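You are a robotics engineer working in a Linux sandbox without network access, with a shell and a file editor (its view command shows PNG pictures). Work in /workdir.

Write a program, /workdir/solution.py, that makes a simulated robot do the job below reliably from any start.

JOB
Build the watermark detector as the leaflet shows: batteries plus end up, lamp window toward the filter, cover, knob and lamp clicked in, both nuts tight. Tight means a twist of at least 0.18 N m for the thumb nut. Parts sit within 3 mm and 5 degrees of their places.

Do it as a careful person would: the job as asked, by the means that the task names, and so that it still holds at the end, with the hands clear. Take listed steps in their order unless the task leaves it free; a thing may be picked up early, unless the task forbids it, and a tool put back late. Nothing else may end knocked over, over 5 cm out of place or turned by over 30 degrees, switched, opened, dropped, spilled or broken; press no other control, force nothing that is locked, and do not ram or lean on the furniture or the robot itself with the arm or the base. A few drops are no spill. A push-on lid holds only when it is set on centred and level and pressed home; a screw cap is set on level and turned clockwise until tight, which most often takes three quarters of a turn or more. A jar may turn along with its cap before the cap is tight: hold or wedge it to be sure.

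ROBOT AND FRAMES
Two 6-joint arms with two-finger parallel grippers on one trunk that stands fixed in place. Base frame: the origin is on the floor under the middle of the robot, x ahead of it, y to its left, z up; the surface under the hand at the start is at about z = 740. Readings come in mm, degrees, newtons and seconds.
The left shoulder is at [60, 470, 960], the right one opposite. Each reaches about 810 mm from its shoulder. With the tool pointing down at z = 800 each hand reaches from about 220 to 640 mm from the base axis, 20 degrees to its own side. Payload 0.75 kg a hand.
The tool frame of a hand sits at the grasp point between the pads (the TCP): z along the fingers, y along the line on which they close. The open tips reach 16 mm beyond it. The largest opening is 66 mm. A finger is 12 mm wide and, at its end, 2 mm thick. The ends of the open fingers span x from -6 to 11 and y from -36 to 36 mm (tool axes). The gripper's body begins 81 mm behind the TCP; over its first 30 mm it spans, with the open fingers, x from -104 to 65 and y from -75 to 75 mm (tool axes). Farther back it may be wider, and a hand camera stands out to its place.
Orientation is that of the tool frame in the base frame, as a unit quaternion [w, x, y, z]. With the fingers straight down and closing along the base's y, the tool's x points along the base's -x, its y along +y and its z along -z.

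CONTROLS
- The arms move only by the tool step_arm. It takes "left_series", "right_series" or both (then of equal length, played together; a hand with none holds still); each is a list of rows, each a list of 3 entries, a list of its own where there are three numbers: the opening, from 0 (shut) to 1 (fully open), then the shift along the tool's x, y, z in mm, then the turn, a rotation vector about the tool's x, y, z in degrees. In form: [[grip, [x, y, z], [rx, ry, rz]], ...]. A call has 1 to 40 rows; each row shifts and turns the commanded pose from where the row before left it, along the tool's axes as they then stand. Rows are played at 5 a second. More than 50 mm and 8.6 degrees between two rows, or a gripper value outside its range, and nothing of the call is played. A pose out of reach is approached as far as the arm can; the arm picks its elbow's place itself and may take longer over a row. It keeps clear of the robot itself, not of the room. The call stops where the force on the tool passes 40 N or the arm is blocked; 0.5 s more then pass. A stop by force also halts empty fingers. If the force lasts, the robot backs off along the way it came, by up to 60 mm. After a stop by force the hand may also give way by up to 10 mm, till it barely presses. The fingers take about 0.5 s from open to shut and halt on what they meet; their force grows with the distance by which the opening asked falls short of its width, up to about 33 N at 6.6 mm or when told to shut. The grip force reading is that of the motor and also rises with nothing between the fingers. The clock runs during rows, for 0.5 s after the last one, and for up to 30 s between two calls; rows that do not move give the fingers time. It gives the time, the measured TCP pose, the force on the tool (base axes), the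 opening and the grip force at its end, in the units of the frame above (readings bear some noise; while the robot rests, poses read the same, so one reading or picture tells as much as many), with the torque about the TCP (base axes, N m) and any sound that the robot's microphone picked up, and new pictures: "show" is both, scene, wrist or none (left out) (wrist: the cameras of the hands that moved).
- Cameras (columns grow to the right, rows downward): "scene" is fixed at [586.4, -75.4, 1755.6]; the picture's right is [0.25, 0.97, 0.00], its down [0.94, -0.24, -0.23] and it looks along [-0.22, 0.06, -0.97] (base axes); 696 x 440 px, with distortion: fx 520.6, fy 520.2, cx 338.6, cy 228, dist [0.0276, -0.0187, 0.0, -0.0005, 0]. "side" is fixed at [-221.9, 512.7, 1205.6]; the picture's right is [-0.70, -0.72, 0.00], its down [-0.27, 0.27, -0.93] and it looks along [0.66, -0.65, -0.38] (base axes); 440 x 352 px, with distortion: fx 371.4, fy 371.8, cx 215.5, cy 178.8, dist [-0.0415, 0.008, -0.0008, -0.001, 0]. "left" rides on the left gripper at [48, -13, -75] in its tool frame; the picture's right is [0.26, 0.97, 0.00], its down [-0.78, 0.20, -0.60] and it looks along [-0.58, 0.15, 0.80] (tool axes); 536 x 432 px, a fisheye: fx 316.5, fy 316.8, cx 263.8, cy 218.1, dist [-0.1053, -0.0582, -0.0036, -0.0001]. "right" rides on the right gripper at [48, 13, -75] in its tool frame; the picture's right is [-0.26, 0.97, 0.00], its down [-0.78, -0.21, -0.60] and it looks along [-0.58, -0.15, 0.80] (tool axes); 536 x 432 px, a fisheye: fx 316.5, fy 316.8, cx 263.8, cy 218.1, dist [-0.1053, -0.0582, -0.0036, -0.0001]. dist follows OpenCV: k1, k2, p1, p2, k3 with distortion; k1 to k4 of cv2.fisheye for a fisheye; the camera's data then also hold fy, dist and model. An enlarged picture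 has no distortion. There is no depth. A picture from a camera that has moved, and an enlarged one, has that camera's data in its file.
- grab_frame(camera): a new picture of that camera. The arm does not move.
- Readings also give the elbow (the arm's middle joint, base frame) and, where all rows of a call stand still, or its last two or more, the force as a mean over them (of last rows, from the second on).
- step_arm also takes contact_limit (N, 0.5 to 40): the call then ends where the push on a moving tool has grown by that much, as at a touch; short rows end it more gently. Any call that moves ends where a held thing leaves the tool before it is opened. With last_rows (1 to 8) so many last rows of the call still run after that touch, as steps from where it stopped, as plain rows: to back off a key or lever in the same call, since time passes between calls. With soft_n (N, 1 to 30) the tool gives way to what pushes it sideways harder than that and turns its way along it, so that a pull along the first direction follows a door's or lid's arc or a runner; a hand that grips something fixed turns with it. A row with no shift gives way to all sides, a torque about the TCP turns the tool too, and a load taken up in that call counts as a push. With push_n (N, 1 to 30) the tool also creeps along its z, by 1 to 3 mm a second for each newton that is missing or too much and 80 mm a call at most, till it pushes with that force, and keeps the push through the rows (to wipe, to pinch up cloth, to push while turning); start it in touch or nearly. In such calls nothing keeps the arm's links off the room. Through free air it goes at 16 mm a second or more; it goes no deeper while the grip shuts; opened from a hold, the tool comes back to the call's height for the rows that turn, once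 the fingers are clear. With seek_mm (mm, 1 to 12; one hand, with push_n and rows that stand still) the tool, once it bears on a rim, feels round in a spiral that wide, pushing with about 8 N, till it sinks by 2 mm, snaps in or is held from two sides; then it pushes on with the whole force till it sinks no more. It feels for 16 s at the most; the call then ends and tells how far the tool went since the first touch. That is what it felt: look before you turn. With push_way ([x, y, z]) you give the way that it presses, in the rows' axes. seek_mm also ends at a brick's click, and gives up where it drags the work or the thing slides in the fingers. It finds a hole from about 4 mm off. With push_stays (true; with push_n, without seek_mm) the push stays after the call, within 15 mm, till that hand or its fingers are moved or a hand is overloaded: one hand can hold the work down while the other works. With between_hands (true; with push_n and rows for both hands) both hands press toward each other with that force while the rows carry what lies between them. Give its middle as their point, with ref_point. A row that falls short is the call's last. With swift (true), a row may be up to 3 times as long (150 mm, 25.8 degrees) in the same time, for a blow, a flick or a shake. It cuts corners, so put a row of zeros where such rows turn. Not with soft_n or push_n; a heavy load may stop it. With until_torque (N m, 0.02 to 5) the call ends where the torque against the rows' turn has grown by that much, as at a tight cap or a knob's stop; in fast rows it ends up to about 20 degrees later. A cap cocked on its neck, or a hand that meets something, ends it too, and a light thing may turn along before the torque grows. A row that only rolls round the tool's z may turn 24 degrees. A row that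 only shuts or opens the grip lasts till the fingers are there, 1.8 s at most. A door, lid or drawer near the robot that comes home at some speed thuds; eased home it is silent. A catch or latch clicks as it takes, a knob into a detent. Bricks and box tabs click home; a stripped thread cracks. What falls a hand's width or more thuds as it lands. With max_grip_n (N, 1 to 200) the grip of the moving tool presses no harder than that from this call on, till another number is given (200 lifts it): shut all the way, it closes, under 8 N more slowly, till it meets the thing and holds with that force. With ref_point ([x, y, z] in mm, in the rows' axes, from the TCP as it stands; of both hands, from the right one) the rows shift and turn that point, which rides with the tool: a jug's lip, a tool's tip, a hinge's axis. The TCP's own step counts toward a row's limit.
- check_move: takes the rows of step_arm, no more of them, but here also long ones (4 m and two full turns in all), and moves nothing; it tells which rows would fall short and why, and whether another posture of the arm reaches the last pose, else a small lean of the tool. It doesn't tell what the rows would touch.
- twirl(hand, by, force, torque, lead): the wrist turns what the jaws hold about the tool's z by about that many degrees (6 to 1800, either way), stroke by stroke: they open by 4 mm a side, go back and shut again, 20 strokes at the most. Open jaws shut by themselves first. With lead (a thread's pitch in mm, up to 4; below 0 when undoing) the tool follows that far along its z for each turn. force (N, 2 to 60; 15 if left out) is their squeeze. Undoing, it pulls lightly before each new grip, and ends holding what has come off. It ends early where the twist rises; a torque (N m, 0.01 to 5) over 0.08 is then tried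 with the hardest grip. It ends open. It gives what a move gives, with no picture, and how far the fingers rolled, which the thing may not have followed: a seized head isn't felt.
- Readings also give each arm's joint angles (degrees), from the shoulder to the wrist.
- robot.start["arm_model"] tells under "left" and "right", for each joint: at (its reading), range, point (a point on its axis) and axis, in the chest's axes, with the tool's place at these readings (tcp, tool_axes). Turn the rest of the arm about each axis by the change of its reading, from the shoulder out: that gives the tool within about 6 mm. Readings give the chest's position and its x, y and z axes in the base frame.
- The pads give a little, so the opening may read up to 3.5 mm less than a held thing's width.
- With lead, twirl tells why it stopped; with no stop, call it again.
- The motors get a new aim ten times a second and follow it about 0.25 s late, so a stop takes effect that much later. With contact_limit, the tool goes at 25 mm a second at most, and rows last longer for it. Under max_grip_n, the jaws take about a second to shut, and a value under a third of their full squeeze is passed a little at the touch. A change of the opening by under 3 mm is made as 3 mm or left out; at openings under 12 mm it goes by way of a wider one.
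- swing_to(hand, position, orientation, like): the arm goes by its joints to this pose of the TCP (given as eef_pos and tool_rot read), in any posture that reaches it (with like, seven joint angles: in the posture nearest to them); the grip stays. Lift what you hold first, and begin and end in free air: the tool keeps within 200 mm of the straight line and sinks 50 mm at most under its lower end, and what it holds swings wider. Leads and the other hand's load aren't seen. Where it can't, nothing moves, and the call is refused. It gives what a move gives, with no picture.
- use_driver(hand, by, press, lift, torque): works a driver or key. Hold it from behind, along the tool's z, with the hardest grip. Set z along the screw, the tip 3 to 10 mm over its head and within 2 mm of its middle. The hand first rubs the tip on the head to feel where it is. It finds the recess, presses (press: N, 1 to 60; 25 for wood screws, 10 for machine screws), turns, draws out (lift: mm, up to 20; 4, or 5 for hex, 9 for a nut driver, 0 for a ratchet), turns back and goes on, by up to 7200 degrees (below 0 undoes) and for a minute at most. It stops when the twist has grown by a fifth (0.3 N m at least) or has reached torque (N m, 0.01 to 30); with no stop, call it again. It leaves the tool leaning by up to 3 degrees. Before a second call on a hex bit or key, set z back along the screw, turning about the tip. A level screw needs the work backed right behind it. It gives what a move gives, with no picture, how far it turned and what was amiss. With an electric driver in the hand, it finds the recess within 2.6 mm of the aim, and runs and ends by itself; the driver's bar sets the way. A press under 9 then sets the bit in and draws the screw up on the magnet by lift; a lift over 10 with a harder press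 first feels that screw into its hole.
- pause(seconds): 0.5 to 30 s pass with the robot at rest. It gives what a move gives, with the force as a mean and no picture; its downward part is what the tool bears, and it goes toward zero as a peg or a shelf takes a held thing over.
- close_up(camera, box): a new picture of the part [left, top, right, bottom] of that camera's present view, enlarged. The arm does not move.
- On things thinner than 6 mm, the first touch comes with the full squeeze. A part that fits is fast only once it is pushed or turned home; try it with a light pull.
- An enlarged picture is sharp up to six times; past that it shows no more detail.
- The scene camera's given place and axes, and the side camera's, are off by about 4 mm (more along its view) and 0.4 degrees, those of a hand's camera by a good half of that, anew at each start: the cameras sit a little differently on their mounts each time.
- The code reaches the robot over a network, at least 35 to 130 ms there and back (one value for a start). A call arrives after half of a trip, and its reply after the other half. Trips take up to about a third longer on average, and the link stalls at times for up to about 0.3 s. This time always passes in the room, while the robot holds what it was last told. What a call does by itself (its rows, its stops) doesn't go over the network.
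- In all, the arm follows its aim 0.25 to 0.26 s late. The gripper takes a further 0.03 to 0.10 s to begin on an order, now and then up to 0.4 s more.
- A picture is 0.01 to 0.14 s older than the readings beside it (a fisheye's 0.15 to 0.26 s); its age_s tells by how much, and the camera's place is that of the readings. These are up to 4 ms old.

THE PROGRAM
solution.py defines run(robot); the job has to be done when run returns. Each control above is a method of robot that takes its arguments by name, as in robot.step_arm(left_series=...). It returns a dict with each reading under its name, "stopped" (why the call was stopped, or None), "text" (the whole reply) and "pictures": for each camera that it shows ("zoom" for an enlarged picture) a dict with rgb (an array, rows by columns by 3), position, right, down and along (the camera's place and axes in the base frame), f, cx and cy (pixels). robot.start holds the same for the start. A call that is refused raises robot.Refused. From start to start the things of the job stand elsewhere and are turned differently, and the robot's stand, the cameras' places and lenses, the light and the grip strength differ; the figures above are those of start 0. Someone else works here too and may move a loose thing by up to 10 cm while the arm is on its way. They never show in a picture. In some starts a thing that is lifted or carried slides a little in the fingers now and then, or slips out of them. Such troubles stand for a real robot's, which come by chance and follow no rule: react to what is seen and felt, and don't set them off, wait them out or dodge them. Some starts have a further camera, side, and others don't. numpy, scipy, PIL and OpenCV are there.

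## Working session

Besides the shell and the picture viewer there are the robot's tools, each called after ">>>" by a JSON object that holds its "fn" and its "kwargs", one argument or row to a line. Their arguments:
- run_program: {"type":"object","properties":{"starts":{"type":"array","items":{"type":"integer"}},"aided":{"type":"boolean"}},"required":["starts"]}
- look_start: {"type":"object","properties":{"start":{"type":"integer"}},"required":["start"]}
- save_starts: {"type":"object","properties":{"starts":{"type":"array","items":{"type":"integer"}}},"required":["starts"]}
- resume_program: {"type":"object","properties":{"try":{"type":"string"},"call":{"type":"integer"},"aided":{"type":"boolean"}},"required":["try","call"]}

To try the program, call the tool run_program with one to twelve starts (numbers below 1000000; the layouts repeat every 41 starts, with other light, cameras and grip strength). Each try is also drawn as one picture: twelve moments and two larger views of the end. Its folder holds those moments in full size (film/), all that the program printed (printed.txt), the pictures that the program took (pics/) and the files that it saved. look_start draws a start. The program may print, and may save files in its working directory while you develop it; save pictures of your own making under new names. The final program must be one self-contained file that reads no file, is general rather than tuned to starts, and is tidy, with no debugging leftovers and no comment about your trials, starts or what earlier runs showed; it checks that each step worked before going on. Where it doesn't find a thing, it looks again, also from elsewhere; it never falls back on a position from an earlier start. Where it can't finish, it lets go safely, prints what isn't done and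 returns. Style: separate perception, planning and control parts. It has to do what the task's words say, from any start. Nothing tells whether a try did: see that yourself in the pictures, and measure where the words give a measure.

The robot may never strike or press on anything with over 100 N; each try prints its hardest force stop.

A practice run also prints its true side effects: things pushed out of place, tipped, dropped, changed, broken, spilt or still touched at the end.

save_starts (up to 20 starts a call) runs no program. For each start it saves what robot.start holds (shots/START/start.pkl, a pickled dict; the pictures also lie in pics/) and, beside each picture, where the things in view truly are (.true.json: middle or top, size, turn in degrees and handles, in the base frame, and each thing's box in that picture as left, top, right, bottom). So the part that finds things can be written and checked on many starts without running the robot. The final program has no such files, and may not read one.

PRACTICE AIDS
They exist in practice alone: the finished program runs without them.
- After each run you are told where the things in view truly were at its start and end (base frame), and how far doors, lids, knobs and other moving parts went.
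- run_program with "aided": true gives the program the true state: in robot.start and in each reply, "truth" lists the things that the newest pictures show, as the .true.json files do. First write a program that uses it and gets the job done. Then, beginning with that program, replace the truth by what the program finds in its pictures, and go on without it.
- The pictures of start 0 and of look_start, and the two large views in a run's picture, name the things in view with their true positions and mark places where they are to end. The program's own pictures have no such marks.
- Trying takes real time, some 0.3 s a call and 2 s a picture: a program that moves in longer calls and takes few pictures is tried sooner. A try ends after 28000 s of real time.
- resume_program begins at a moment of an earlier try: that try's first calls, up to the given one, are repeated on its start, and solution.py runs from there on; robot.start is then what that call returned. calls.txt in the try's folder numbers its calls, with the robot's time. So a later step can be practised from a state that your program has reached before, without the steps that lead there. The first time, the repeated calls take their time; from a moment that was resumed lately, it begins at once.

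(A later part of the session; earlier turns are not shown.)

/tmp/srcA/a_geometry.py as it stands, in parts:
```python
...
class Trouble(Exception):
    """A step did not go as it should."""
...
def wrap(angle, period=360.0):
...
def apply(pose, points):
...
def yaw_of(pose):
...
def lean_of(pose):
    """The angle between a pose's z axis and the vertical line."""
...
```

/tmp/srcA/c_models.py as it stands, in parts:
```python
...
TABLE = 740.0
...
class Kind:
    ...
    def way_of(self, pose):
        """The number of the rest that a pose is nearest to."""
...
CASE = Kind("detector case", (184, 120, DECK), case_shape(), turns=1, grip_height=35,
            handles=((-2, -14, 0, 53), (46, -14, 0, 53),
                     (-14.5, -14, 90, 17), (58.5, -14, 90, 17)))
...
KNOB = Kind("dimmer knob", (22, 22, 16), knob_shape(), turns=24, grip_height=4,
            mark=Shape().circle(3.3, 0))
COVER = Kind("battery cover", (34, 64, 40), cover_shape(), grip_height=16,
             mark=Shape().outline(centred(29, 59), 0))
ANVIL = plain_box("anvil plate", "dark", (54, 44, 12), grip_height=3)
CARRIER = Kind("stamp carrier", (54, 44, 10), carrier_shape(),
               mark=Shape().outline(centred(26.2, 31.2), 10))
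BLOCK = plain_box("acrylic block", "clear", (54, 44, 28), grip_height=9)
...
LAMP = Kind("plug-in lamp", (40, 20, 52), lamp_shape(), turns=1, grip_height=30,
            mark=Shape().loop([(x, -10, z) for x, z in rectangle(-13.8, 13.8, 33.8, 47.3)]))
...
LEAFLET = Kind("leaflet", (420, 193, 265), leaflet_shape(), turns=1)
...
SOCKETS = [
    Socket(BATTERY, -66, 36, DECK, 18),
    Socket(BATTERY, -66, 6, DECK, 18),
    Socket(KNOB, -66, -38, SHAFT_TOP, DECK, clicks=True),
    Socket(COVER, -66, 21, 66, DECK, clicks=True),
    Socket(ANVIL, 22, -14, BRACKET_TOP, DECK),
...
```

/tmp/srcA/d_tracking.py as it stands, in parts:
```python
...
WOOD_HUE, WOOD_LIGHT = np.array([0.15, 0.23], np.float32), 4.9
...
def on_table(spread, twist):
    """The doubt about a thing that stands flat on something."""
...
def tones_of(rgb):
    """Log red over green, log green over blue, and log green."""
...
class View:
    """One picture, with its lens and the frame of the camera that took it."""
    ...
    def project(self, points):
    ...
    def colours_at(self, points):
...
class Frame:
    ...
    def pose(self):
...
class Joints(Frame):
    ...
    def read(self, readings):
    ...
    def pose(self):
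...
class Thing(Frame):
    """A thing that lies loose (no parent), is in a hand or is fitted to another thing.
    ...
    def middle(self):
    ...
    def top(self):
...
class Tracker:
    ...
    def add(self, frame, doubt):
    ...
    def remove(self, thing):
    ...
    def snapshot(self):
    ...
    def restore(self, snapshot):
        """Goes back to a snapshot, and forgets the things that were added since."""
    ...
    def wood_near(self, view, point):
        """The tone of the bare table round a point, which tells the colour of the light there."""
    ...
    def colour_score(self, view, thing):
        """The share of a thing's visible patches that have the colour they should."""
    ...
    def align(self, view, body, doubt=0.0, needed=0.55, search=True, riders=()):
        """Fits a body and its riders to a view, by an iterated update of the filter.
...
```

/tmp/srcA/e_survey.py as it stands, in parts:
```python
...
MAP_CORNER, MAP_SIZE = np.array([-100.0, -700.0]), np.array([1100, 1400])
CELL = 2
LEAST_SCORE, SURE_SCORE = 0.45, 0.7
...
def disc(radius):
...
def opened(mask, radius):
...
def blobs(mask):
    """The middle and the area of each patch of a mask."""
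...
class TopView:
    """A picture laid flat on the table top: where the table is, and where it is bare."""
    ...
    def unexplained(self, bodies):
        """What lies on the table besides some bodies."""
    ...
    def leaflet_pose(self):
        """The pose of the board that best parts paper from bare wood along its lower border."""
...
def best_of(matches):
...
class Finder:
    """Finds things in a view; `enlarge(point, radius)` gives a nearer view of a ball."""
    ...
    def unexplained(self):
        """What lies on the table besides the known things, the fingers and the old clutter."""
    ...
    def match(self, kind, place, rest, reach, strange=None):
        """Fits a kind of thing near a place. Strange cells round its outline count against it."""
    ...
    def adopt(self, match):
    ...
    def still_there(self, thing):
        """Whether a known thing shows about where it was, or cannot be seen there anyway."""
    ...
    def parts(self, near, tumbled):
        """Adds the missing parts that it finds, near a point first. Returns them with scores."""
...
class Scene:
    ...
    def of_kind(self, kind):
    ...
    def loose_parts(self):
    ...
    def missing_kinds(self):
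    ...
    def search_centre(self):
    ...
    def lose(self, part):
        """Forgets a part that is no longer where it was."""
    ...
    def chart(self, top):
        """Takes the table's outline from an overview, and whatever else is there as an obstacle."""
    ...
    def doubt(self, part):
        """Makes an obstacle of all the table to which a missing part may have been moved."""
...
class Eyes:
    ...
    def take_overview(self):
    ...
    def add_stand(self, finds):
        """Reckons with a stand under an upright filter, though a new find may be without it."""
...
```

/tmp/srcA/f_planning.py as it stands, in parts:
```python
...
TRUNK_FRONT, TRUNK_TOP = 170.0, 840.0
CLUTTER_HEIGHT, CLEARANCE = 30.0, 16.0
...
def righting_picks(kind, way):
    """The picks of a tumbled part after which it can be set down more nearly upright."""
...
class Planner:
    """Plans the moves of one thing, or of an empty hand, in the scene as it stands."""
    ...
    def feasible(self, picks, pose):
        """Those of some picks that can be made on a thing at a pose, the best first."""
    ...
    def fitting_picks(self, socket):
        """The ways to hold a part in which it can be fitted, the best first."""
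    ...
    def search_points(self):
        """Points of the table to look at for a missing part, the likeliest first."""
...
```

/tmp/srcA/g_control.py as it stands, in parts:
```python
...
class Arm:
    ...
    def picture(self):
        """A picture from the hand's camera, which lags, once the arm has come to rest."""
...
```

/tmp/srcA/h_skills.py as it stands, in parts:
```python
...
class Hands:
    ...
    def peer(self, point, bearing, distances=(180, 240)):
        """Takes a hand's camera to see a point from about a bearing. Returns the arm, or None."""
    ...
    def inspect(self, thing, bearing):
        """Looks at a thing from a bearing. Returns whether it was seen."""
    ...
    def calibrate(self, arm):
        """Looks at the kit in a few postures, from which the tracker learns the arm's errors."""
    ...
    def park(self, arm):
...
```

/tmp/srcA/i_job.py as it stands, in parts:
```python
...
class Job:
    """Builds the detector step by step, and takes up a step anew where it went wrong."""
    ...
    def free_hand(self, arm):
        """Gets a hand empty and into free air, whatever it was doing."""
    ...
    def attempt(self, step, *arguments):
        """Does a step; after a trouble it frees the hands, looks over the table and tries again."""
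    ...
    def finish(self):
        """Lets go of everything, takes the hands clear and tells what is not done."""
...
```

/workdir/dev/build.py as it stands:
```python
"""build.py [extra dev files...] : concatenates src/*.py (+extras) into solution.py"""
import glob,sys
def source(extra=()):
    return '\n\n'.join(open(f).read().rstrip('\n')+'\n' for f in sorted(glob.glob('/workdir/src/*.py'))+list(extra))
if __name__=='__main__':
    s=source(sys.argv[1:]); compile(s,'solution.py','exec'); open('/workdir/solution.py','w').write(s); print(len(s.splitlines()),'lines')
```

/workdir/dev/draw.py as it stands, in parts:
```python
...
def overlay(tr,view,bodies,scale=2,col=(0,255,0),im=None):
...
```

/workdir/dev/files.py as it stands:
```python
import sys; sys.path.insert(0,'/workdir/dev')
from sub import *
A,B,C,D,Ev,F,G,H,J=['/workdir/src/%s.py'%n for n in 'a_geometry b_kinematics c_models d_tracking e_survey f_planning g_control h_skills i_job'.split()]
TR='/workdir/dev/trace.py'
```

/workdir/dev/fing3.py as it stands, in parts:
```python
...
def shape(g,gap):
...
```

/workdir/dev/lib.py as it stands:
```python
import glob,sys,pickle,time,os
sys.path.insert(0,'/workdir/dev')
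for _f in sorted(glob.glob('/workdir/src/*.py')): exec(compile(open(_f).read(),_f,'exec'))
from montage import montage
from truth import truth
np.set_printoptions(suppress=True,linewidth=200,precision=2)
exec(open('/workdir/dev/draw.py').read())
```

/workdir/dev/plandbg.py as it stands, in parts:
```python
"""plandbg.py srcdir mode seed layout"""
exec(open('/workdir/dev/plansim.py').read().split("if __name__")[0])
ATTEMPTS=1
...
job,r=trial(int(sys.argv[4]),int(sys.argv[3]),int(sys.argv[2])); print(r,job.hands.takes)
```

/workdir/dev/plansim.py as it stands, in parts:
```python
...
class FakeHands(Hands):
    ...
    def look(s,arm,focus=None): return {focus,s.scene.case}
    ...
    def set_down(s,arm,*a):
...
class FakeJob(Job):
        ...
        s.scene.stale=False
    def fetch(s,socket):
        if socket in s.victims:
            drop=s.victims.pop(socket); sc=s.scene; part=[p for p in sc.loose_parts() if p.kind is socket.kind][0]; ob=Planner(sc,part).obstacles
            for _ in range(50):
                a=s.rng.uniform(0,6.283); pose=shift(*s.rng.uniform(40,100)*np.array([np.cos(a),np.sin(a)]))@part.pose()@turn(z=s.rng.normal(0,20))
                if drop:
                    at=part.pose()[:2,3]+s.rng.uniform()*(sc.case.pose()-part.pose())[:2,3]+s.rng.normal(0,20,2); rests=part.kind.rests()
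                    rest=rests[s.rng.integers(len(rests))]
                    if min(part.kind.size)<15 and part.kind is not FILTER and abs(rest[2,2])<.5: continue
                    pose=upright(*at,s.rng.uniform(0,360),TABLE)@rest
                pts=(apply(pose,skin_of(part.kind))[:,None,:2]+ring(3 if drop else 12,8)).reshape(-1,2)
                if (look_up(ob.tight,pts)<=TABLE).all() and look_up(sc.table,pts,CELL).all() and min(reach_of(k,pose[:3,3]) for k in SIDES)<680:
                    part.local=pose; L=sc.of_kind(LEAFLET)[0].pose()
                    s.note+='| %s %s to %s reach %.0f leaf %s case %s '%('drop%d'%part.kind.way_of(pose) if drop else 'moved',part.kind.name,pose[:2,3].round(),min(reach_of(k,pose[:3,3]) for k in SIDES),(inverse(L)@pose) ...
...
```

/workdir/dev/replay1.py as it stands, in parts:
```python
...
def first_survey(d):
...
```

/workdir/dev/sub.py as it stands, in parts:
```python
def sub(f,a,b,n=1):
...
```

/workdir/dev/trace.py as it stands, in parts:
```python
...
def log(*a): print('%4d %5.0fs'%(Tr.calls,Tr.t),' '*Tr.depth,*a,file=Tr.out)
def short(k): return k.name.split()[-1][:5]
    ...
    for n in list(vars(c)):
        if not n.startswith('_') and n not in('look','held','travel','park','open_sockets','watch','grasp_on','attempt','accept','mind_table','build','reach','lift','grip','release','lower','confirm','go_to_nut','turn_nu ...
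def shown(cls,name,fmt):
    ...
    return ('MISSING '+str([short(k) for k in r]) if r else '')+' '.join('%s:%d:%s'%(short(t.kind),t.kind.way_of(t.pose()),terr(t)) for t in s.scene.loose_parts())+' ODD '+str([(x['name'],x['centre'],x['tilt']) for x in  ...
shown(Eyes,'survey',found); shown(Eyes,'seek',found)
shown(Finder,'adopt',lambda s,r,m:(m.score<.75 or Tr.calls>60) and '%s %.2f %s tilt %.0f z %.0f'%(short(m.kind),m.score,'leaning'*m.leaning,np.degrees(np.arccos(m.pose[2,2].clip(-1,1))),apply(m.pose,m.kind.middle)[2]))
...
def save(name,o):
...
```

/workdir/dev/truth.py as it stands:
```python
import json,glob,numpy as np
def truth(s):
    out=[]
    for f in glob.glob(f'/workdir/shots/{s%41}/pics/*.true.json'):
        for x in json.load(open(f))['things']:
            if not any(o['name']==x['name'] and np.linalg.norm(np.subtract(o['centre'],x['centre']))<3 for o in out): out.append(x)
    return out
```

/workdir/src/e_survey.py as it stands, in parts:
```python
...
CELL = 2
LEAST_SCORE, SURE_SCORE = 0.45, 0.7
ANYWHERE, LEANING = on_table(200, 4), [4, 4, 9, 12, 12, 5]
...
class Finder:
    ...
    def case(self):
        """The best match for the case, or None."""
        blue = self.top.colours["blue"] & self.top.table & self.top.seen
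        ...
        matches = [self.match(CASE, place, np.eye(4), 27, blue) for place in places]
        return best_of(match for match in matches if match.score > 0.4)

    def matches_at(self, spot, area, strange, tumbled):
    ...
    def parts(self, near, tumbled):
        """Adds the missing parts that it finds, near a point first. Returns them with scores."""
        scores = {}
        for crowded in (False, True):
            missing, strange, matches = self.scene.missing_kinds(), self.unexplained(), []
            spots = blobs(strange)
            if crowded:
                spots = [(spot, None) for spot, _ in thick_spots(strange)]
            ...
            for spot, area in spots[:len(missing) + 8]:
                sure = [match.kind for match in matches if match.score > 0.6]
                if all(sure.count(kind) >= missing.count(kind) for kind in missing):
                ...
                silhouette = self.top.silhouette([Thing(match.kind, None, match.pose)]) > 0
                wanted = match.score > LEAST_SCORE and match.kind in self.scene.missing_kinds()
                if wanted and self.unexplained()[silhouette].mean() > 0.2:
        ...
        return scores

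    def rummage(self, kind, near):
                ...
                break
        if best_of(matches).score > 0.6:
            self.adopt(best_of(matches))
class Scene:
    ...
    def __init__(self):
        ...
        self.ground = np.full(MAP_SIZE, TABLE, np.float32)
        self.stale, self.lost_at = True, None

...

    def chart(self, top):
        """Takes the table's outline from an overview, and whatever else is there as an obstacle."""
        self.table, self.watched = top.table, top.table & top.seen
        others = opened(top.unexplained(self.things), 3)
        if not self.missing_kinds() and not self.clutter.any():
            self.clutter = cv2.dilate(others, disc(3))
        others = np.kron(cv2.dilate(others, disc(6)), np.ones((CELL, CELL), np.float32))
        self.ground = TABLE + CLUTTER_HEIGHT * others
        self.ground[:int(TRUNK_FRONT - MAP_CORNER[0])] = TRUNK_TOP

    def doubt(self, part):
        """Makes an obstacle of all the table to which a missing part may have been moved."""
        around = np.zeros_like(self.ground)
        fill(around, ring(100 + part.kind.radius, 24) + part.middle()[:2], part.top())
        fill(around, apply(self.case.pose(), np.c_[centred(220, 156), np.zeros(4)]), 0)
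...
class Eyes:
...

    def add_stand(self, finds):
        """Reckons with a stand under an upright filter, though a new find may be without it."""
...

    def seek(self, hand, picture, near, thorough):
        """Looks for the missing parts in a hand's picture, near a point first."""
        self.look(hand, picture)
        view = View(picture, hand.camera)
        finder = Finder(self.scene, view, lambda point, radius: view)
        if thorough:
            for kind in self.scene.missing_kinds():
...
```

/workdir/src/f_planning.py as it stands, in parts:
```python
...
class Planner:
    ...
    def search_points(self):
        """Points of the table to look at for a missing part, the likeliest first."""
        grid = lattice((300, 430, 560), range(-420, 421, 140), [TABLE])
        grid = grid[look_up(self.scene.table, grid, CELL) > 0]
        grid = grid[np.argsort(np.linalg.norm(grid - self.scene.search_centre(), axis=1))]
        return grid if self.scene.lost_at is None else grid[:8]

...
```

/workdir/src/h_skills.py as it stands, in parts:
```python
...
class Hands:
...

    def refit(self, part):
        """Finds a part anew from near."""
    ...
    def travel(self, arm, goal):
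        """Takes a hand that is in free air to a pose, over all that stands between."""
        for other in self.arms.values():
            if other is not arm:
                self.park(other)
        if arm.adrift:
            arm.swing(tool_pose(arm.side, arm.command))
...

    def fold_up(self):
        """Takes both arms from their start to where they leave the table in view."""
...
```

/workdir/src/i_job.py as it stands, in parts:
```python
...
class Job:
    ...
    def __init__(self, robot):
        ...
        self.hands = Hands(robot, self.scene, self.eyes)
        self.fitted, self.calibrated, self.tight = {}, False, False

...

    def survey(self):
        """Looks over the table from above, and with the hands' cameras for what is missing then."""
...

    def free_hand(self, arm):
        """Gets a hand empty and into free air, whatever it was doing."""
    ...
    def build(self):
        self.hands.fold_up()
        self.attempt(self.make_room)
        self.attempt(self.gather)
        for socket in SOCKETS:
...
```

```bash
cd /workdir; export OMP_NUM_THREADS=1 OPENBLAS_NUM_THREADS=1; sed -n 1,155p src/d_tracking.py | sed -n '1,56p'; sed -n '/def colour_score/,$p' src/d_tracking.py; cat > /tmp/b.py <<'E'
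exec(open('/workdir/dev/replay1.py').read().split("if __name__")[0])
_a=Finder.adopt; ims=[]
def a(s,m):
    t=_a(s,m)
    if m.score<.75:
        snap=s.tracker.snapshot(); sh=s.tracker.align(m.view,t,needed=0,search=False); cs=s.tracker.colour_score(m.view,t); s.tracker.restore(snap)
        print(d,m.kind.name,'%.2f share %.2f colour %.2f'%(m.score,sh,cs),t.middle())
        im=overlay(s.tracker,m.view,[t],1.0); u=m.view.project(t.middle())[0]; ims.append(cv2.getRectSubPix(im,(280,280),tuple(map(float,u))))
    return t
Finder.adopt=a
for d in sys.argv[1:]: first_survey(d)
cv2.imwrite('view/map.png',np.hstack(ims))
E
python3 /tmp/b.py runs/028_start{151,162,40,173}
```

```text
# ======================================================================================
# Perception: pictures, and one Kalman filter over the arms, the cameras and the things
# ======================================================================================

CAMERA_MOUNT = {"left": [48, -13, -75, -31.17, -23.95, 72.44],
                "right": [48, 13, -75, -25.67, -33.39, 100.8]}

# A doubt is a standard deviation for each freedom of a frame.
MOUNT_DOUBT = [2.0, 2.0, 2.5, 0.2, 0.2, 0.2]
OFFSET_DOUBT = [1.0, 1.0, 1.0, 2.0, 2.0, 2.0]
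SAG_DOUBT = [0.0, 0.6, 0.8, 0.8, 0.8, 0.0]
HAND_PLAY = np.array([1.0, 1.0, 1.0, 0.25, 0.25, 0.25])

WOOD_HUE, WOOD_LIGHT = np.array([0.15, 0.23], np.float32), 4.9
PIXEL_NOISE, MODEL_NOISE = 0.4, 0.15
DIRECTIONS = 8


def on_table(spread, twist):
    """The doubt about a thing that stands flat on something."""
    return [spread, spread, 0.05, 0.05, 0.05, twist]


def in_space(spread, twist):
    """The doubt about a thing that may shift and turn in all ways."""
    return [spread] * 3 + [twist] * 3


def tones_of(rgb):
    """Log red over green, log green over blue, and log green."""
    red, green, blue = np.moveaxis(np.log(np.asarray(rgb, np.float32) + 6), -1, 0)
    return np.stack([red - green, green - blue, green], axis=-1)


def colours_of(rgb, wood):
    """For each colour name, which pixels may be of it; `wood` is the tone of the table."""
    tones = tones_of(rgb) - wood
    red, yellow, light = tones[..., 0] + WOOD_HUE[0], tones[..., 1] + WOOD_HUE[1], tones[..., 2]
    grey = (abs(red) < 0.08) & (abs(yellow) < 0.12)
    brown = (red > 0.075) & (red < 0.33) & (yellow > np.maximum(0.12, 0.9 * red)) & (yellow < 0.42)
    return {
        "wood": brown & (light > -1.3),
        "blue": (yellow < 0.06) & (red + yellow < np.where(light < -0.4, 0.07, -0.09)),
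        "red": (red > 0.33) & (yellow < 0.55 * red),
        "orange": (red > 0.19) & (yellow > 0.9 * red) & (red + yellow > 0.5),
        "yellow": (yellow > 0.5) & (red < 0.5 * yellow),
        "brass": (yellow > np.where(light > 0.35, 0.1, 0.4)) & (red < 0.55 * yellow),
        "green": (red < -0.05) & (yellow > 0.15),
        "grey": grey,
        "glare": light > 0.2,
        "dark": grey & (light < 0.1) | (light < -0.6) & (abs(red - 0.1) < 0.2) & (yellow < 0.35),
        "pale": (abs(red - 0.05) < 0.12) & (abs(yellow - 0.12) < 0.18) & (light > -0.7),
        "clear": (abs(red) < 0.11) & (abs(yellow - 0.11) < 0.13) & (abs(light) < 0.45),
    }


    def colour_score(self, view, thing):
        """The share of a thing's visible patches that have the colour they should."""
        eye = (inverse(thing.pose()) @ view.camera.pose())[:3, 3]
        patches = [(colour, point) for colour, normal, points in thing.shape.patches
                   for point in points if unit(eye - point) @ normal > 0.12]
        if not patches:
            return 0.0
        points = np.array([point for _, point in patches])
        wood = self.wood_near(view, thing.middle())
        colours = colours_of(view.colours_at(apply(thing.pose(), points)), wood)
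        right = np.array([colours[colour][k] for k, (colour, _) in enumerate(patches)])
        shown = self.in_sight(view, thing, points) & (right | ~colours["glare"])
        return right[shown].sum() / max(shown.sum(), 2)

    def mark_vote(self, view, thing):
        """1 if a thing's mark shows where it should, -1 if not, and 0 if the view cannot tell."""
        points, tangents = thing.kind.mark.edges(eye=None)
        shown = self.in_sight(view, thing, points)
        if shown.sum() < 0.5 * len(points):
            return 0
        pixels, normals, _, _ = self.linearise(view, thing, points[shown], tangents[shown])
        if min(cv2.minAreaRect(pixels.astype(np.float32))[1]) < 5:
            return 0
        offsets, clear = view.nearest_edges(pixels, normals, 1.0)
        share = np.mean((abs(offsets) < 1.5) & (clear == 1))
        return int(share > 0.6) - int(share < 0.36)

    def linearise(self, view, body, points, tangents):
        """The pixels and normals of edge points, and how they change.

        Also returns the pixels' rates with a twist of the body against the camera,
        and that twist's rates with the filter's state.
        """
        pose, to_camera = body.pose(), inverse(view.camera.pose())
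        world = apply(pose, points)
        pixels = view.pixels(apply(to_camera, world))
        nudged = [view.pixels(apply(to_camera, world + step)) for step in 0.1 * np.eye(3)]
        rates = np.stack([10 * (moved - pixels) for moved in nudged], axis=2)
        along = unit(np.einsum("nij,nj->ni", rates, tangents @ pose[:3, :3].T))
        rates = np.concatenate([rates, np.cross(world[:, None], rates)], axis=2)
        twists = np.zeros((6, len(self.covariance)))
        for frame in set(body.chain()) ^ set(view.camera.chain()):
            twists[:, frame.slot] = frame.twists() * (1 if frame in body.chain() else -1)
        return pixels, along[:, ::-1] * [-1, 1], rates, twists

    def linearise_all(self, view, edges):
        """The same for the edges of several bodies, each of which has a twist of its own."""
        each = [self.linearise(view, body, *edges[body]) for body in edges]
        pixels, normals, rates, twists = zip(*each)
        rates = block_diag(*[rate.reshape(-1, 6) for rate in rates]).reshape(-1, 2, 6 * len(edges))
        return np.concatenate(pixels), np.concatenate(normals), rates, np.concatenate(twists)

    def search(self, view, pixels, normals, rates, covariance):
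        """Tries many twists within a covariance; returns the one that best lays pixels on edges."""
        values, vectors = np.linalg.eigh(covariance)
        root = vectors * np.sqrt(values.clip(0))
        some = slice(None, None, max(1, len(pixels) // 110))
        moves = (rates[some] @ root).reshape(-1, len(root))
        values, vectors = np.linalg.eigh(moves.T @ moves / len(moves))
        values, vectors = values[-6:].clip(1e-9), vectors[:, -6:]
        root, moves = root @ vectors, moves @ vectors
        count = int(np.clip(40 * np.sqrt(1 + values / 3).prod(), 300, 9000))
        tries = np.r_[np.zeros((1, 6)), 1.3 * self.random.standard_normal((count, 6))]
        for blur in (4.0, 4.0, 2.0, 2.0, 2.0):
            scores = view.edge_scores(pixels[some], normals[some], moves, tries, blur)
            best = tries[np.argsort(0.002 * (tries**2).sum(axis=1) - scores)[:25]]
            strides = np.minimum(0.5, 0.35 * blur / np.sqrt(values))
            steps = strides * self.random.standard_normal((600, 6))
            tries = np.r_[best, np.repeat(best, 24, axis=0) + steps]
        return root @ best[0]

    def edges_in(self, view, bodies):
        """The visible edges of those bodies that show enough of them."""
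        edges = {body: self.visible_edges(view, body) for body in bodies}
        return {body: edges[body] for body in bodies if len(edges[body][0]) >= 16}

    def align(self, view, body, doubt=0.0, needed=0.55, search=True, riders=()):
        """Fits a body and its riders to a view, by an iterated update of the filter.

        Returns the share of their edges that match. If that is less than needed, or if the fit
        is out of all proportion to the doubts, it changes nothing and returns 0.
        """
        edges = self.edges_in(view, [body, *riders])
        if not edges:
            return 0.0
        before = self.snapshot()
        self.loosen(body, doubt)
        for rider in riders:
            self.loosen(rider, on_table(0.1, 0.1))
        pixels, normals, rates, twists = self.linearise_all(view, edges)
        prior, gain = twists @ self.covariance @ twists.T, self.covariance @ twists.T
        involved = {*riders, *body.chain(), *view.camera.chain()}

        def move(pull, frames):
            for frame in frames:
                frame.local = frame.moved(before[1][frame], gain[frame.slot] @ pull)

        pull = np.zeros(len(prior))
        if search and (rates @ prior * rates).sum(axis=(1, 2)).mean() > 2.5**2:
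            twist = self.search(view, pixels, normals, rates, prior)
            pull = np.linalg.pinv(prior, rcond=1e-14) @ twist
        for k, spread in enumerate((2.5, 1.8, 1.3, 1.0, 0.8, 0.8)):
            move(pull, involved)
            if k in (0, 3):
                shown = self.edges_in(view, edges)
                edges.update(shown)
            pixels, normals, rates, _ = self.linearise_all(view, edges)
            offsets, clear = view.nearest_edges(pixels, normals, spread)
            rows = np.einsum("ni,nij->nj", normals, rates)
            shifts = rows.reshape(len(rows), -1, 6)[..., :3]
            noise = PIXEL_NOISE**2 + MODEL_NOISE**2 * (shifts**2).sum(axis=(1, 2))
            counts = np.array([len(points) for points, _ in edges.values()])
            weights = np.repeat(np.minimum(0.5, 50 / counts), counts) * clear / noise
            weights /= (1 + (offsets / (1.5 * spread)) ** 2) ** 2
            information = rows.T @ (rows * weights[:, None])
            blend = np.linalg.inv(np.eye(len(prior)) + information @ prior)
            pull = blend @ (rows.T @ (weights * offsets) + information @ prior @ pull)
        share = np.mean((offsets**2 < 6 * noise) & (clear > 0.25))
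        if not shown or share < needed or pull @ prior @ pull > 40 * np.sqrt(len(edges)):
            self.restore(before)
            return 0.0
        move(pull, self.frames)
        self.covariance -= gain @ blend @ information @ gain.T
        self.covariance = (self.covariance + self.covariance.T) / 2
        return share
runs/028_start151 anvil plate 0.48 share 0.59 colour 0.67 [ 559.63 -186.98  746.  ]
runs/028_start162 dimmer knob 0.69 share 0.80 colour 0.78 [605.09  59.48 748.  ]
runs/028_start40 anvil plate 0.71 share 0.77 colour 0.88 [ 402.09 -331.88  746.  ]
runs/028_start173 anvil plate 0.74 share 0.96 colour 0.62 [ 508.03 -376.32  746.01]
```

View /workdir/view/map.png

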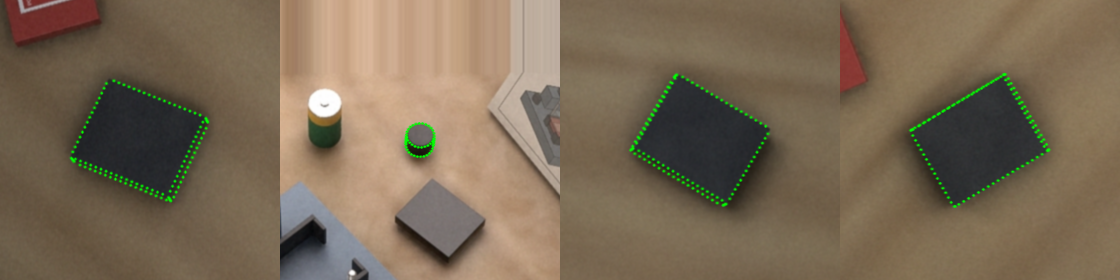

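```bash
cd /workdir; export OMP_NUM_THREADS=1 OPENBLAS_NUM_THREADS=1; cat > /tmp/b.py <<'E'
exec(open('/workdir/dev/replay1.py').read().split("if __name__")[0])
_a=Finder.adopt
def a(s,m):
    t=_a(s,m)
    if m.kind in (ANVIL,KNOB,BLOCK,COVER):
        pts=np.array([p for c,n,ps in t.shape.patches for p in ps if n[2]>.5]); w=s.tracker.wood_near(m.view,t.middle())
        tn=tones_of(m.view.colours_at(apply(t.pose(),pts)))-w+np.r_[WOOD_HUE,0]
        print(d[-8:],m.kind.name[-5:],'%.2f'%m.score,np.median(tn,0),tn.std(0),w)
    return t
Finder.adopt=a
for d in sys.argv[1:]: first_survey(d)
E
(python3 /tmp/b.py runs/028_start{151,162} & python3 /tmp/b.py runs/028_start{40,173,228}; wait) | sort -k2,2
```

```text
_start40  knob 1.00 [-0.   -0.03 -0.62] [0.01 0.01 0.08] [0.11 0.18 5.01]
start151  knob 1.00 [-0.04 -0.12 -0.93] [0.01 0.01 0.03] [0.15 0.25 4.7 ]
start162  knob 0.69 [ 0.04  0.06 -0.45] [0.   0.01 0.03] [0.18 0.18 5.14]
start173  knob 0.98 [-0.02 -0.04 -0.69] [0.   0.01 0.06] [0.13 0.23 5.11]
start228  knob 0.90 [ 0.02  0.05 -0.44] [0.   0.   0.04] [0.13 0.17 5.15]
_start40 block 0.96 [-0.05  0.06  0.06] [0.02 0.02 0.02] [0.13 0.21 4.66]
start151 block 0.95 [-0.08  0.02  0.04] [0.04 0.03 0.02] [0.15 0.23 4.69]
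start162 block 0.97 [-0.04  0.11  0.03] [0.03 0.01 0.03] [0.21 0.25 4.91]
start173 block 0.96 [0.   0.07 0.06] [0.   0.   0.02] [0.15 0.26 4.94]
start228 block 1.00 [-0.03  0.07  0.08] [0.03 0.02 0.03] [0.18 0.26 4.72]
_start40 cover 0.99 [-0.14 -0.12  0.14] [0.02 0.01 0.03] [0.11 0.16 4.67]
start151 cover 0.95 [-0.2  -0.19  0.09] [0.01 0.   0.01] [0.14 0.22 4.78]
start162 cover 0.93 [-0.12 -0.1   0.06] [0.01 0.01 0.01] [0.2  0.24 5.04]
start173 cover 0.81 [-0.21 -0.2   0.09] [0.01 0.   0.01] [0.15 0.25 4.68]
start228 cover 0.90 [-0.08 -0.07  0.11] [0.   0.   0.01] [0.14 0.19 4.97]
_start40 plate 0.71 [-0.04 -0.06 -0.68] [0.02 0.01 0.06] [0.13 0.22 4.63]
start151 plate 0.48 [-0.03 -0.06 -0.69] [0.01 0.02 0.05] [0.15 0.23 4.53]
start162 plate 0.99 [ 0.04  0.06 -0.24] [0.01 0.01 0.  ] [0.18 0.19 5.04]
start173 plate 0.74 [-0.03 -0.05 -0.64] [0.02 0.02 0.03] [0.15 0.25 4.67]
start228 plate 0.75 [-0.03 -0.06 -0.69] [0.01 0.01 0.05] [0.18 0.28 4.63]
```

```bash
cd /workdir; python3 - <<'E'
exec(open('/workdir/dev/files.py').read())
sub(Ev,"LEAST_SCORE, SURE_SCORE = 0.45, 0.7","LEAST_SCORE, FAIR_SCORE, SURE_SCORE = 0.45, 0.6, 0.7")
sub(Ev,'''        """The best match for the case, or None."""''','''        """Looks all over the view for the case. Returns whether it is there."""''')
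sub(Ev,'''        return best_of(match for match in matches if match.score > 0.4)
''','''        if best := best_of(match for match in matches if match.score > 0.4):
            self.scene.case = self.adopt(best)
        return best is not None
''')
sub(Ev,'''        scores = {}
        for crowded in (False, True):
            missing, strange, matches = self.scene.missing_kinds(), self.unexplained(), []
            spots = blobs(strange)
''','''        scores, matches = {}, []
        for crowded, least in ((False, FAIR_SCORE), (True, LEAST_SCORE)):
            missing, strange = self.scene.missing_kinds(), self.unexplained()
            matches = [match for match in matches if match.score <= FAIR_SCORE]
            spots = blobs(strange)
''')
sub(Ev,"for match in matches if match.score > 0.6]","for match in matches if match.score > FAIR_SCORE]")
sub(Ev,"wanted = match.score > LEAST_SCORE and","wanted = match.score > least and")
sub(Ev,"        if best_of(matches).score > 0.6:","        if best_of(matches).score > FAIR_SCORE:")
sub(Ev,"self.stale, self.lost_at = True, None","self.stale, self.lost_at = False, None")
s=open(Ev).read()
a=s.index("    def chart(self, top):"); b=s.index("    def doubt(self, part):")
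s=s[:a]+'''    def chart(self, top):
        """Takes the table and the leaflet from an overview. Returns the unknown obstacles in it."""
        self.table, self.watched = top.table, top.table & top.seen
        if (pose := top.leaflet_pose()) is not None:
            for leaflet in self.of_kind(LEAFLET):
                self.tracker.remove(leaflet)
            self.tracker.add(Thing(LEAFLET, None, pose), on_table(5, 1))
        unknown = opened(top.unexplained(self.things), 3)
        grown = np.kron(cv2.dilate(unknown, disc(6)), np.ones((CELL, CELL), np.float32))
        self.ground = TABLE + CLUTTER_HEIGHT * grown
        self.ground[:int(TRUNK_FRONT - MAP_CORNER[0])] = TRUNK_TOP
        return unknown

'''+s[b:]
a=s.index("    def survey(self):"); b=s.index("    def add_stand(self, finds):")
s=s[:a]+'''    def spot_case(self):
        """Takes an overview and charts the table by it. Returns whether it shows the case."""
        finder, case = Finder(self.scene, self.take_overview(), self.enlarge), self.scene.case
        self.scene.chart(finder.top)
        return case is not None and finder.still_there(case) or finder.case()

    def spot_parts(self, tumbled):
        """Looks for the loose parts in the overview. Returns the finds that need a nearer look."""
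        scene, finder = self.scene, Finder(self.scene, self.overview, self.enlarge)
        for part in scene.loose_parts():
            if not finder.still_there(part):
                scene.lose(part)
        finds = finder.parts(scene.search_centre(), tumbled)
        self.add_stand(finds if tumbled else [])
        scene.chart(finder.top)
        return [part for part in finds if finds[part] < SURE_SCORE or part.kind.way_of(part.pose())]

    def take_stock(self):
        """Charts the overview with all that has been found; beside a whole kit, it is clutter."""
        scene = self.scene
        unknown = scene.chart(TopView(self.overview, scene.table))
        if not scene.missing_kinds() and not scene.clutter.any():
            scene.clutter = cv2.dilate(unknown, disc(3))
        scene.stale = False

'''+s[b:]
open(Ev,'w').write(s)
sub(Ev,'''    def seek(self, hand, picture, near, thorough):''','''    def finder_in(self, hand, picture):
        view = View(picture, hand.camera)
        return Finder(self.scene, view, lambda point, radius: view)

    def seek(self, hand, picture, near, thorough):''')
sub(Ev,'''        view = View(picture, hand.camera)
        finder = Finder(self.scene, view, lambda point, radius: view)
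        if thorough:''','''        finder = self.finder_in(hand, picture)
        if thorough:''')
sub(F,'''        """Points of the table to look at for a missing part, the likeliest first."""''','''        """Points of the table to look at for a missing thing, the likeliest first."""''')
sub(F,'''        grid = grid[np.argsort(np.linalg.norm(grid - self.scene.search_centre(), axis=1))]
''','''        centre = self.scene.search_centre() if self.scene.case else grid.mean(axis=0)
        grid = grid[np.argsort(np.linalg.norm(grid - centre, axis=1))]
''')
sub(H,'''    def refit(self, part):''','''    def seek_case(self, point):
        """Looks round a point for the case, from well above its studs. Returns whether it shows."""
        arm = self.peer(point, 180, (330,))
        return arm is not None and self.eyes.finder_in(arm.hand, arm.picture()).case()

    def refit(self, part):''')
sub(H,'''        for other in self.arms.values():
            if other is not arm:
                self.park(other)
        if arm.adrift:''','''        self.park_all(besides=arm)
        if arm.adrift:''')
sub(H,'''    def fold_up(self):''','''    def park_all(self, besides=None):
        for arm in self.arms.values():
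            if arm is not besides:
                self.park(arm)

    def fold_up(self):''')
s=open(J).read()
a=s.index("    def survey(self):"); b=s.index("    def free_hand(self, arm):")
s=s[:a]+'''    def find_case(self):
        """Looks for the case from above, and else with the hands' cameras."""
        self.hands.park_all()
        if not self.eyes.spot_case():
            if not any(map(self.hands.seek_case, Planner(self.scene).search_points())):
                raise Trouble("the case is not in sight")
            self.hands.park_all()

    def find_kit(self):
        """Finds the kit as it is laid out, and learns the arms' errors by it."""
        self.find_case()
        doubtful = self.eyes.spot_parts(tumbled=False)
        for part in self.scene.loose_parts():
            part.oriented = part.kind is not LAMP
        for arm in self.hands.arms.values():
            self.hands.calibrate(arm)
        for part in doubtful:
            if not self.hands.inspect(part, 180):
                self.tracker.remove(part)
        self.search()

    def survey(self):
        """Finds the kit anew after parts may have been moved or have tumbled."""
        self.find_case()
        for part in self.eyes.spot_parts(tumbled=True):
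            self.hands.refit(part)
        self.search()

    def search(self):
        """Looks for missing parts from several sides where one was lost, and then all over."""
        if self.scene.lost_at is not None:
            for bearing in (180, 90, -90):
                self.hands.seek(np.r_[self.scene.lost_at[:2], TABLE + 15], bearing, thorough=True)
        for point in Planner(self.scene).search_points():
            self.hands.seek(point, 180, thorough=False)
        self.eyes.take_stock()

'''+s[b:]
open(J,'w').write(s)
sub(J,"self.fitted, self.calibrated, self.tight = {}, False, False","self.fitted, self.tight = {}, False")
sub(J,'''        self.attempt(self.make_room)
''','''        self.attempt(self.find_kit)
        self.attempt(self.make_room)
''')
sub(TR,"shown(Eyes,'survey',found)","shown(Eyes,'spot_parts',found); shown(Eyes,'take_stock',found)")
sub(TR,"'routes','grip_nut')","'routes','grip_nut','park_all','find_case','search')")
sub('/workdir/dev/plansim.py',"    def fetch(s,socket):","    find_kit=survey\n    def fetch(s,socket):")
E
python3 dev/lint.py | tail -3 | cut -c1-100; cat dev/exp.py | head -60; export OMP_NUM_THREADS=1 OPENBLAS_NUM_THREADS=1; cat > /tmp/c.py <<'E'
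exec(open('/workdir/dev/plandbg.py').read())
part=job.scene.of_kind(CARRIER)[0]; pl=Planner(job.scene,part); way=CARRIER.way_of(part.pose()); fit=pl.fitting_picks(SOCKETS[5])
print(way,part.pose().round(2),job.scene.case.pose()[:2,3],yaw_of(job.scene.case.pose()))
for p in pl.feasible(righting_picks(CARRIER,way),part.pose()): print(p.side,p.cost,lean_of(part.pose()@p.grasp.tool),lean_of(p.grasp.tool),pl.set_down(CARRIER,p.side,p.grasp,fit) is not None,pl.set_down(CARRIER,p.side,p.grasp,[]) is not None)
E
python3 /tmp/c.py /workdir/src 2 0 33 2>/dev/null | tail -n +2
```

```text
undefined self top
other attrs {'Refused', 'from_quat', 'start', 'swing_to', 'step_arm', 'as_quat', 'equations', 'stand
blank runs 0 trailing 0 long 0
START=int(os.getcwd().split('start')[-1])
# (socket, amount) ; amount a tuple (x,y,z) = drop over the case
PLAN={24:[(2,75),(7,6)],25:[(8,45),(0,(-30,40,70))],26:[(7,6),(3,60)],27:[(7,50),(5,(10,-5,120))],28:[(7,7),(10,(70,35,60))],29:[(7,3),(6,60)],30:[(7,5),(2,(-35,-40,60))],31:[(10,110),(8,(-50,20,60))]}
def spill(job,socket,amount):
    hands=job.hands; part=[p for p in job.scene.loose_parts() if p.kind is socket.kind][0]; kind=part.kind
    if isinstance(amount,tuple):
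        arm,seat=job.fetch(socket); part=hands.held(arm); seat=seat.copy(); seat[:3,3]=amount
        hands.travel(arm,job.scene.case.pose()@seat@inverse(part.local))
        arm.set_fingers(66); arm.rise(40); part.local=inverse(arm.hand.pose())@job.scene.case.pose()@seat; arm.set_fingers(0); log('SPILT',kind.name); return
    picks=Planner(job.scene,part).picks(kind,part.pose())
    if kind in(LAMP,): picks=[p for p in picks if p[2].width>30] or picks
    _,side,grasp=picks[0]
    arm=hands.take(Route(part,0,side,grasp,False)); arm.rise(25)
    if kind is FILTER:
        arm.glide(shift(*(part.pose()[:3,1]*amount))@arm.hand.pose())
        if amount>20: arm.glide(arm.hand.pose()@turn(y=-20))
    else:
        arm.rise(25); best=None
        for a in (amount,-amount,amount*.75,-amount*.75,amount*.6,-amount*.6):
            for yaw in (0,30,-30,60,-60,90,-90,120,-120,150,-150,180):
                for z in (0,30,60):
                    p=arm.hand.pose(); q=shift(*p[:3,3])@shift(z=z)@turn(z=yaw)@shift(*-p[:3,3])@p@turn(y=a)
                    if best is None and joint_margin(side,q)>4 and Planner(job.scene,part).obstacles.headroom(q,66,NO_LOAD)>10: best=q
        if best is not None: hands.travel(arm,best)
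    arm.set_fingers(66); arm.set_fingers(0); log('SPILT',kind.name)
def experiment(robot):
    job=Job(robot); job.hands.fold_up(); job.attempt(job.make_room)
    for k,amount in PLAN[START]:
        done=[]
        def step():
            if not done:
                spill(job,SOCKETS[k],amount); done.append(1); raise Trouble('spilt')
            for s in SOCKETS:
                if s.kind is SOCKETS[k].kind:
                    if s.kind in(CARRIER,BLOCK,NUT,COVER):
                        part=job.scene.of_kind(s.kind)
                        if len(part)>1 and s.kind is NUT:
                            job.fit(s); continue
                        arm,seat=job.fetch(s); log('FETCHED',[(x['centre'],x['tilt']) for x in Tr.truth if x['name']==s.kind.name]); job.hands.set_down(arm)
                    else: job.fit(s)
        try: job.attempt(step); log('RECOVERED',SOCKETS[k].kind.name)
        except Trouble: log('FAILED',SOCKETS[k].kind.name); break
    job.finish()
ATTEMPTS=5
4 [[   0.88   -0.     -0.48  417.16]
 [   0.48    0.      0.88 -139.92]
 [   0.     -1.      0.    762.  ]
 [   0.      0.      0.      1.  ]] [346.98  18.07] -121.57872103353593
left 1.8000001021741845 40.000000000000014 49.999999999999986 False False
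right 1.9742376045763785 40.000000000000014 49.999999999999986 False False
```

```bash
cd /workdir; cat > dev/exp2.py <<'E'
START=int(os.getcwd().split('start')[-1])
exec(open('/workdir/dev/truth.py').read())
def errors(job):
    o=[]; T=truth(START); e0=None
    for t in [job.scene.case]+job.scene.loose_parts():
        x=min([x for x in T if x['name']==t.kind.name],key=lambda x:np.hypot(*(x['centre']-t.middle())[:2])); e=(t.middle()-x['centre'])[:2]
        if e0 is None: e0=e
        ey=0 if t.kind.is_round else wrap(yaw_of(t.pose())-x['yaw'],360 if t.kind is CASE else 180)
        if np.hypot(*(e-e0))>7 or abs(ey)>4 or t.kind.way_of(t.pose()) or abs(t.pose()[2,3]-x['foot_top_z'][0])>3: o.append('%s %s %.0f way%d z%.0f'%(short(t.kind),e-e0,ey,t.kind.way_of(t.pose()),t.pose()[2,3]))
    log('RESULT',e0.round(),'BAD' if o else 'ok',o,[short(k) for k in job.scene.missing_kinds()])
def experiment(robot):
    job=Job(robot); job.hands.fold_up()
    if START%10==0:
        _c=Finder.case; Finder.case=lambda s:s.view.fisheye and _c(s)
    job.attempt(job.find_kit); errors(job); save('kit',(job,()))
    job.attempt(job.survey); errors(job)
    job.finish()
ATTEMPTS=2
print=lambda *a,**k:__builtins__['print'](*a,**k) if 'file' in k or 'not done' not in a[0] else 0
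E
sed -i 's/^print=lambda.*/import builtins\nprint=lambda *a,**k:builtins.print(*a,**k) if "file" in k or "not done" not in a[0] else 0/' dev/exp2.py; python3 dev/build.py dev/trace.py dev/exp2.py
```

```text
2883 lines
```

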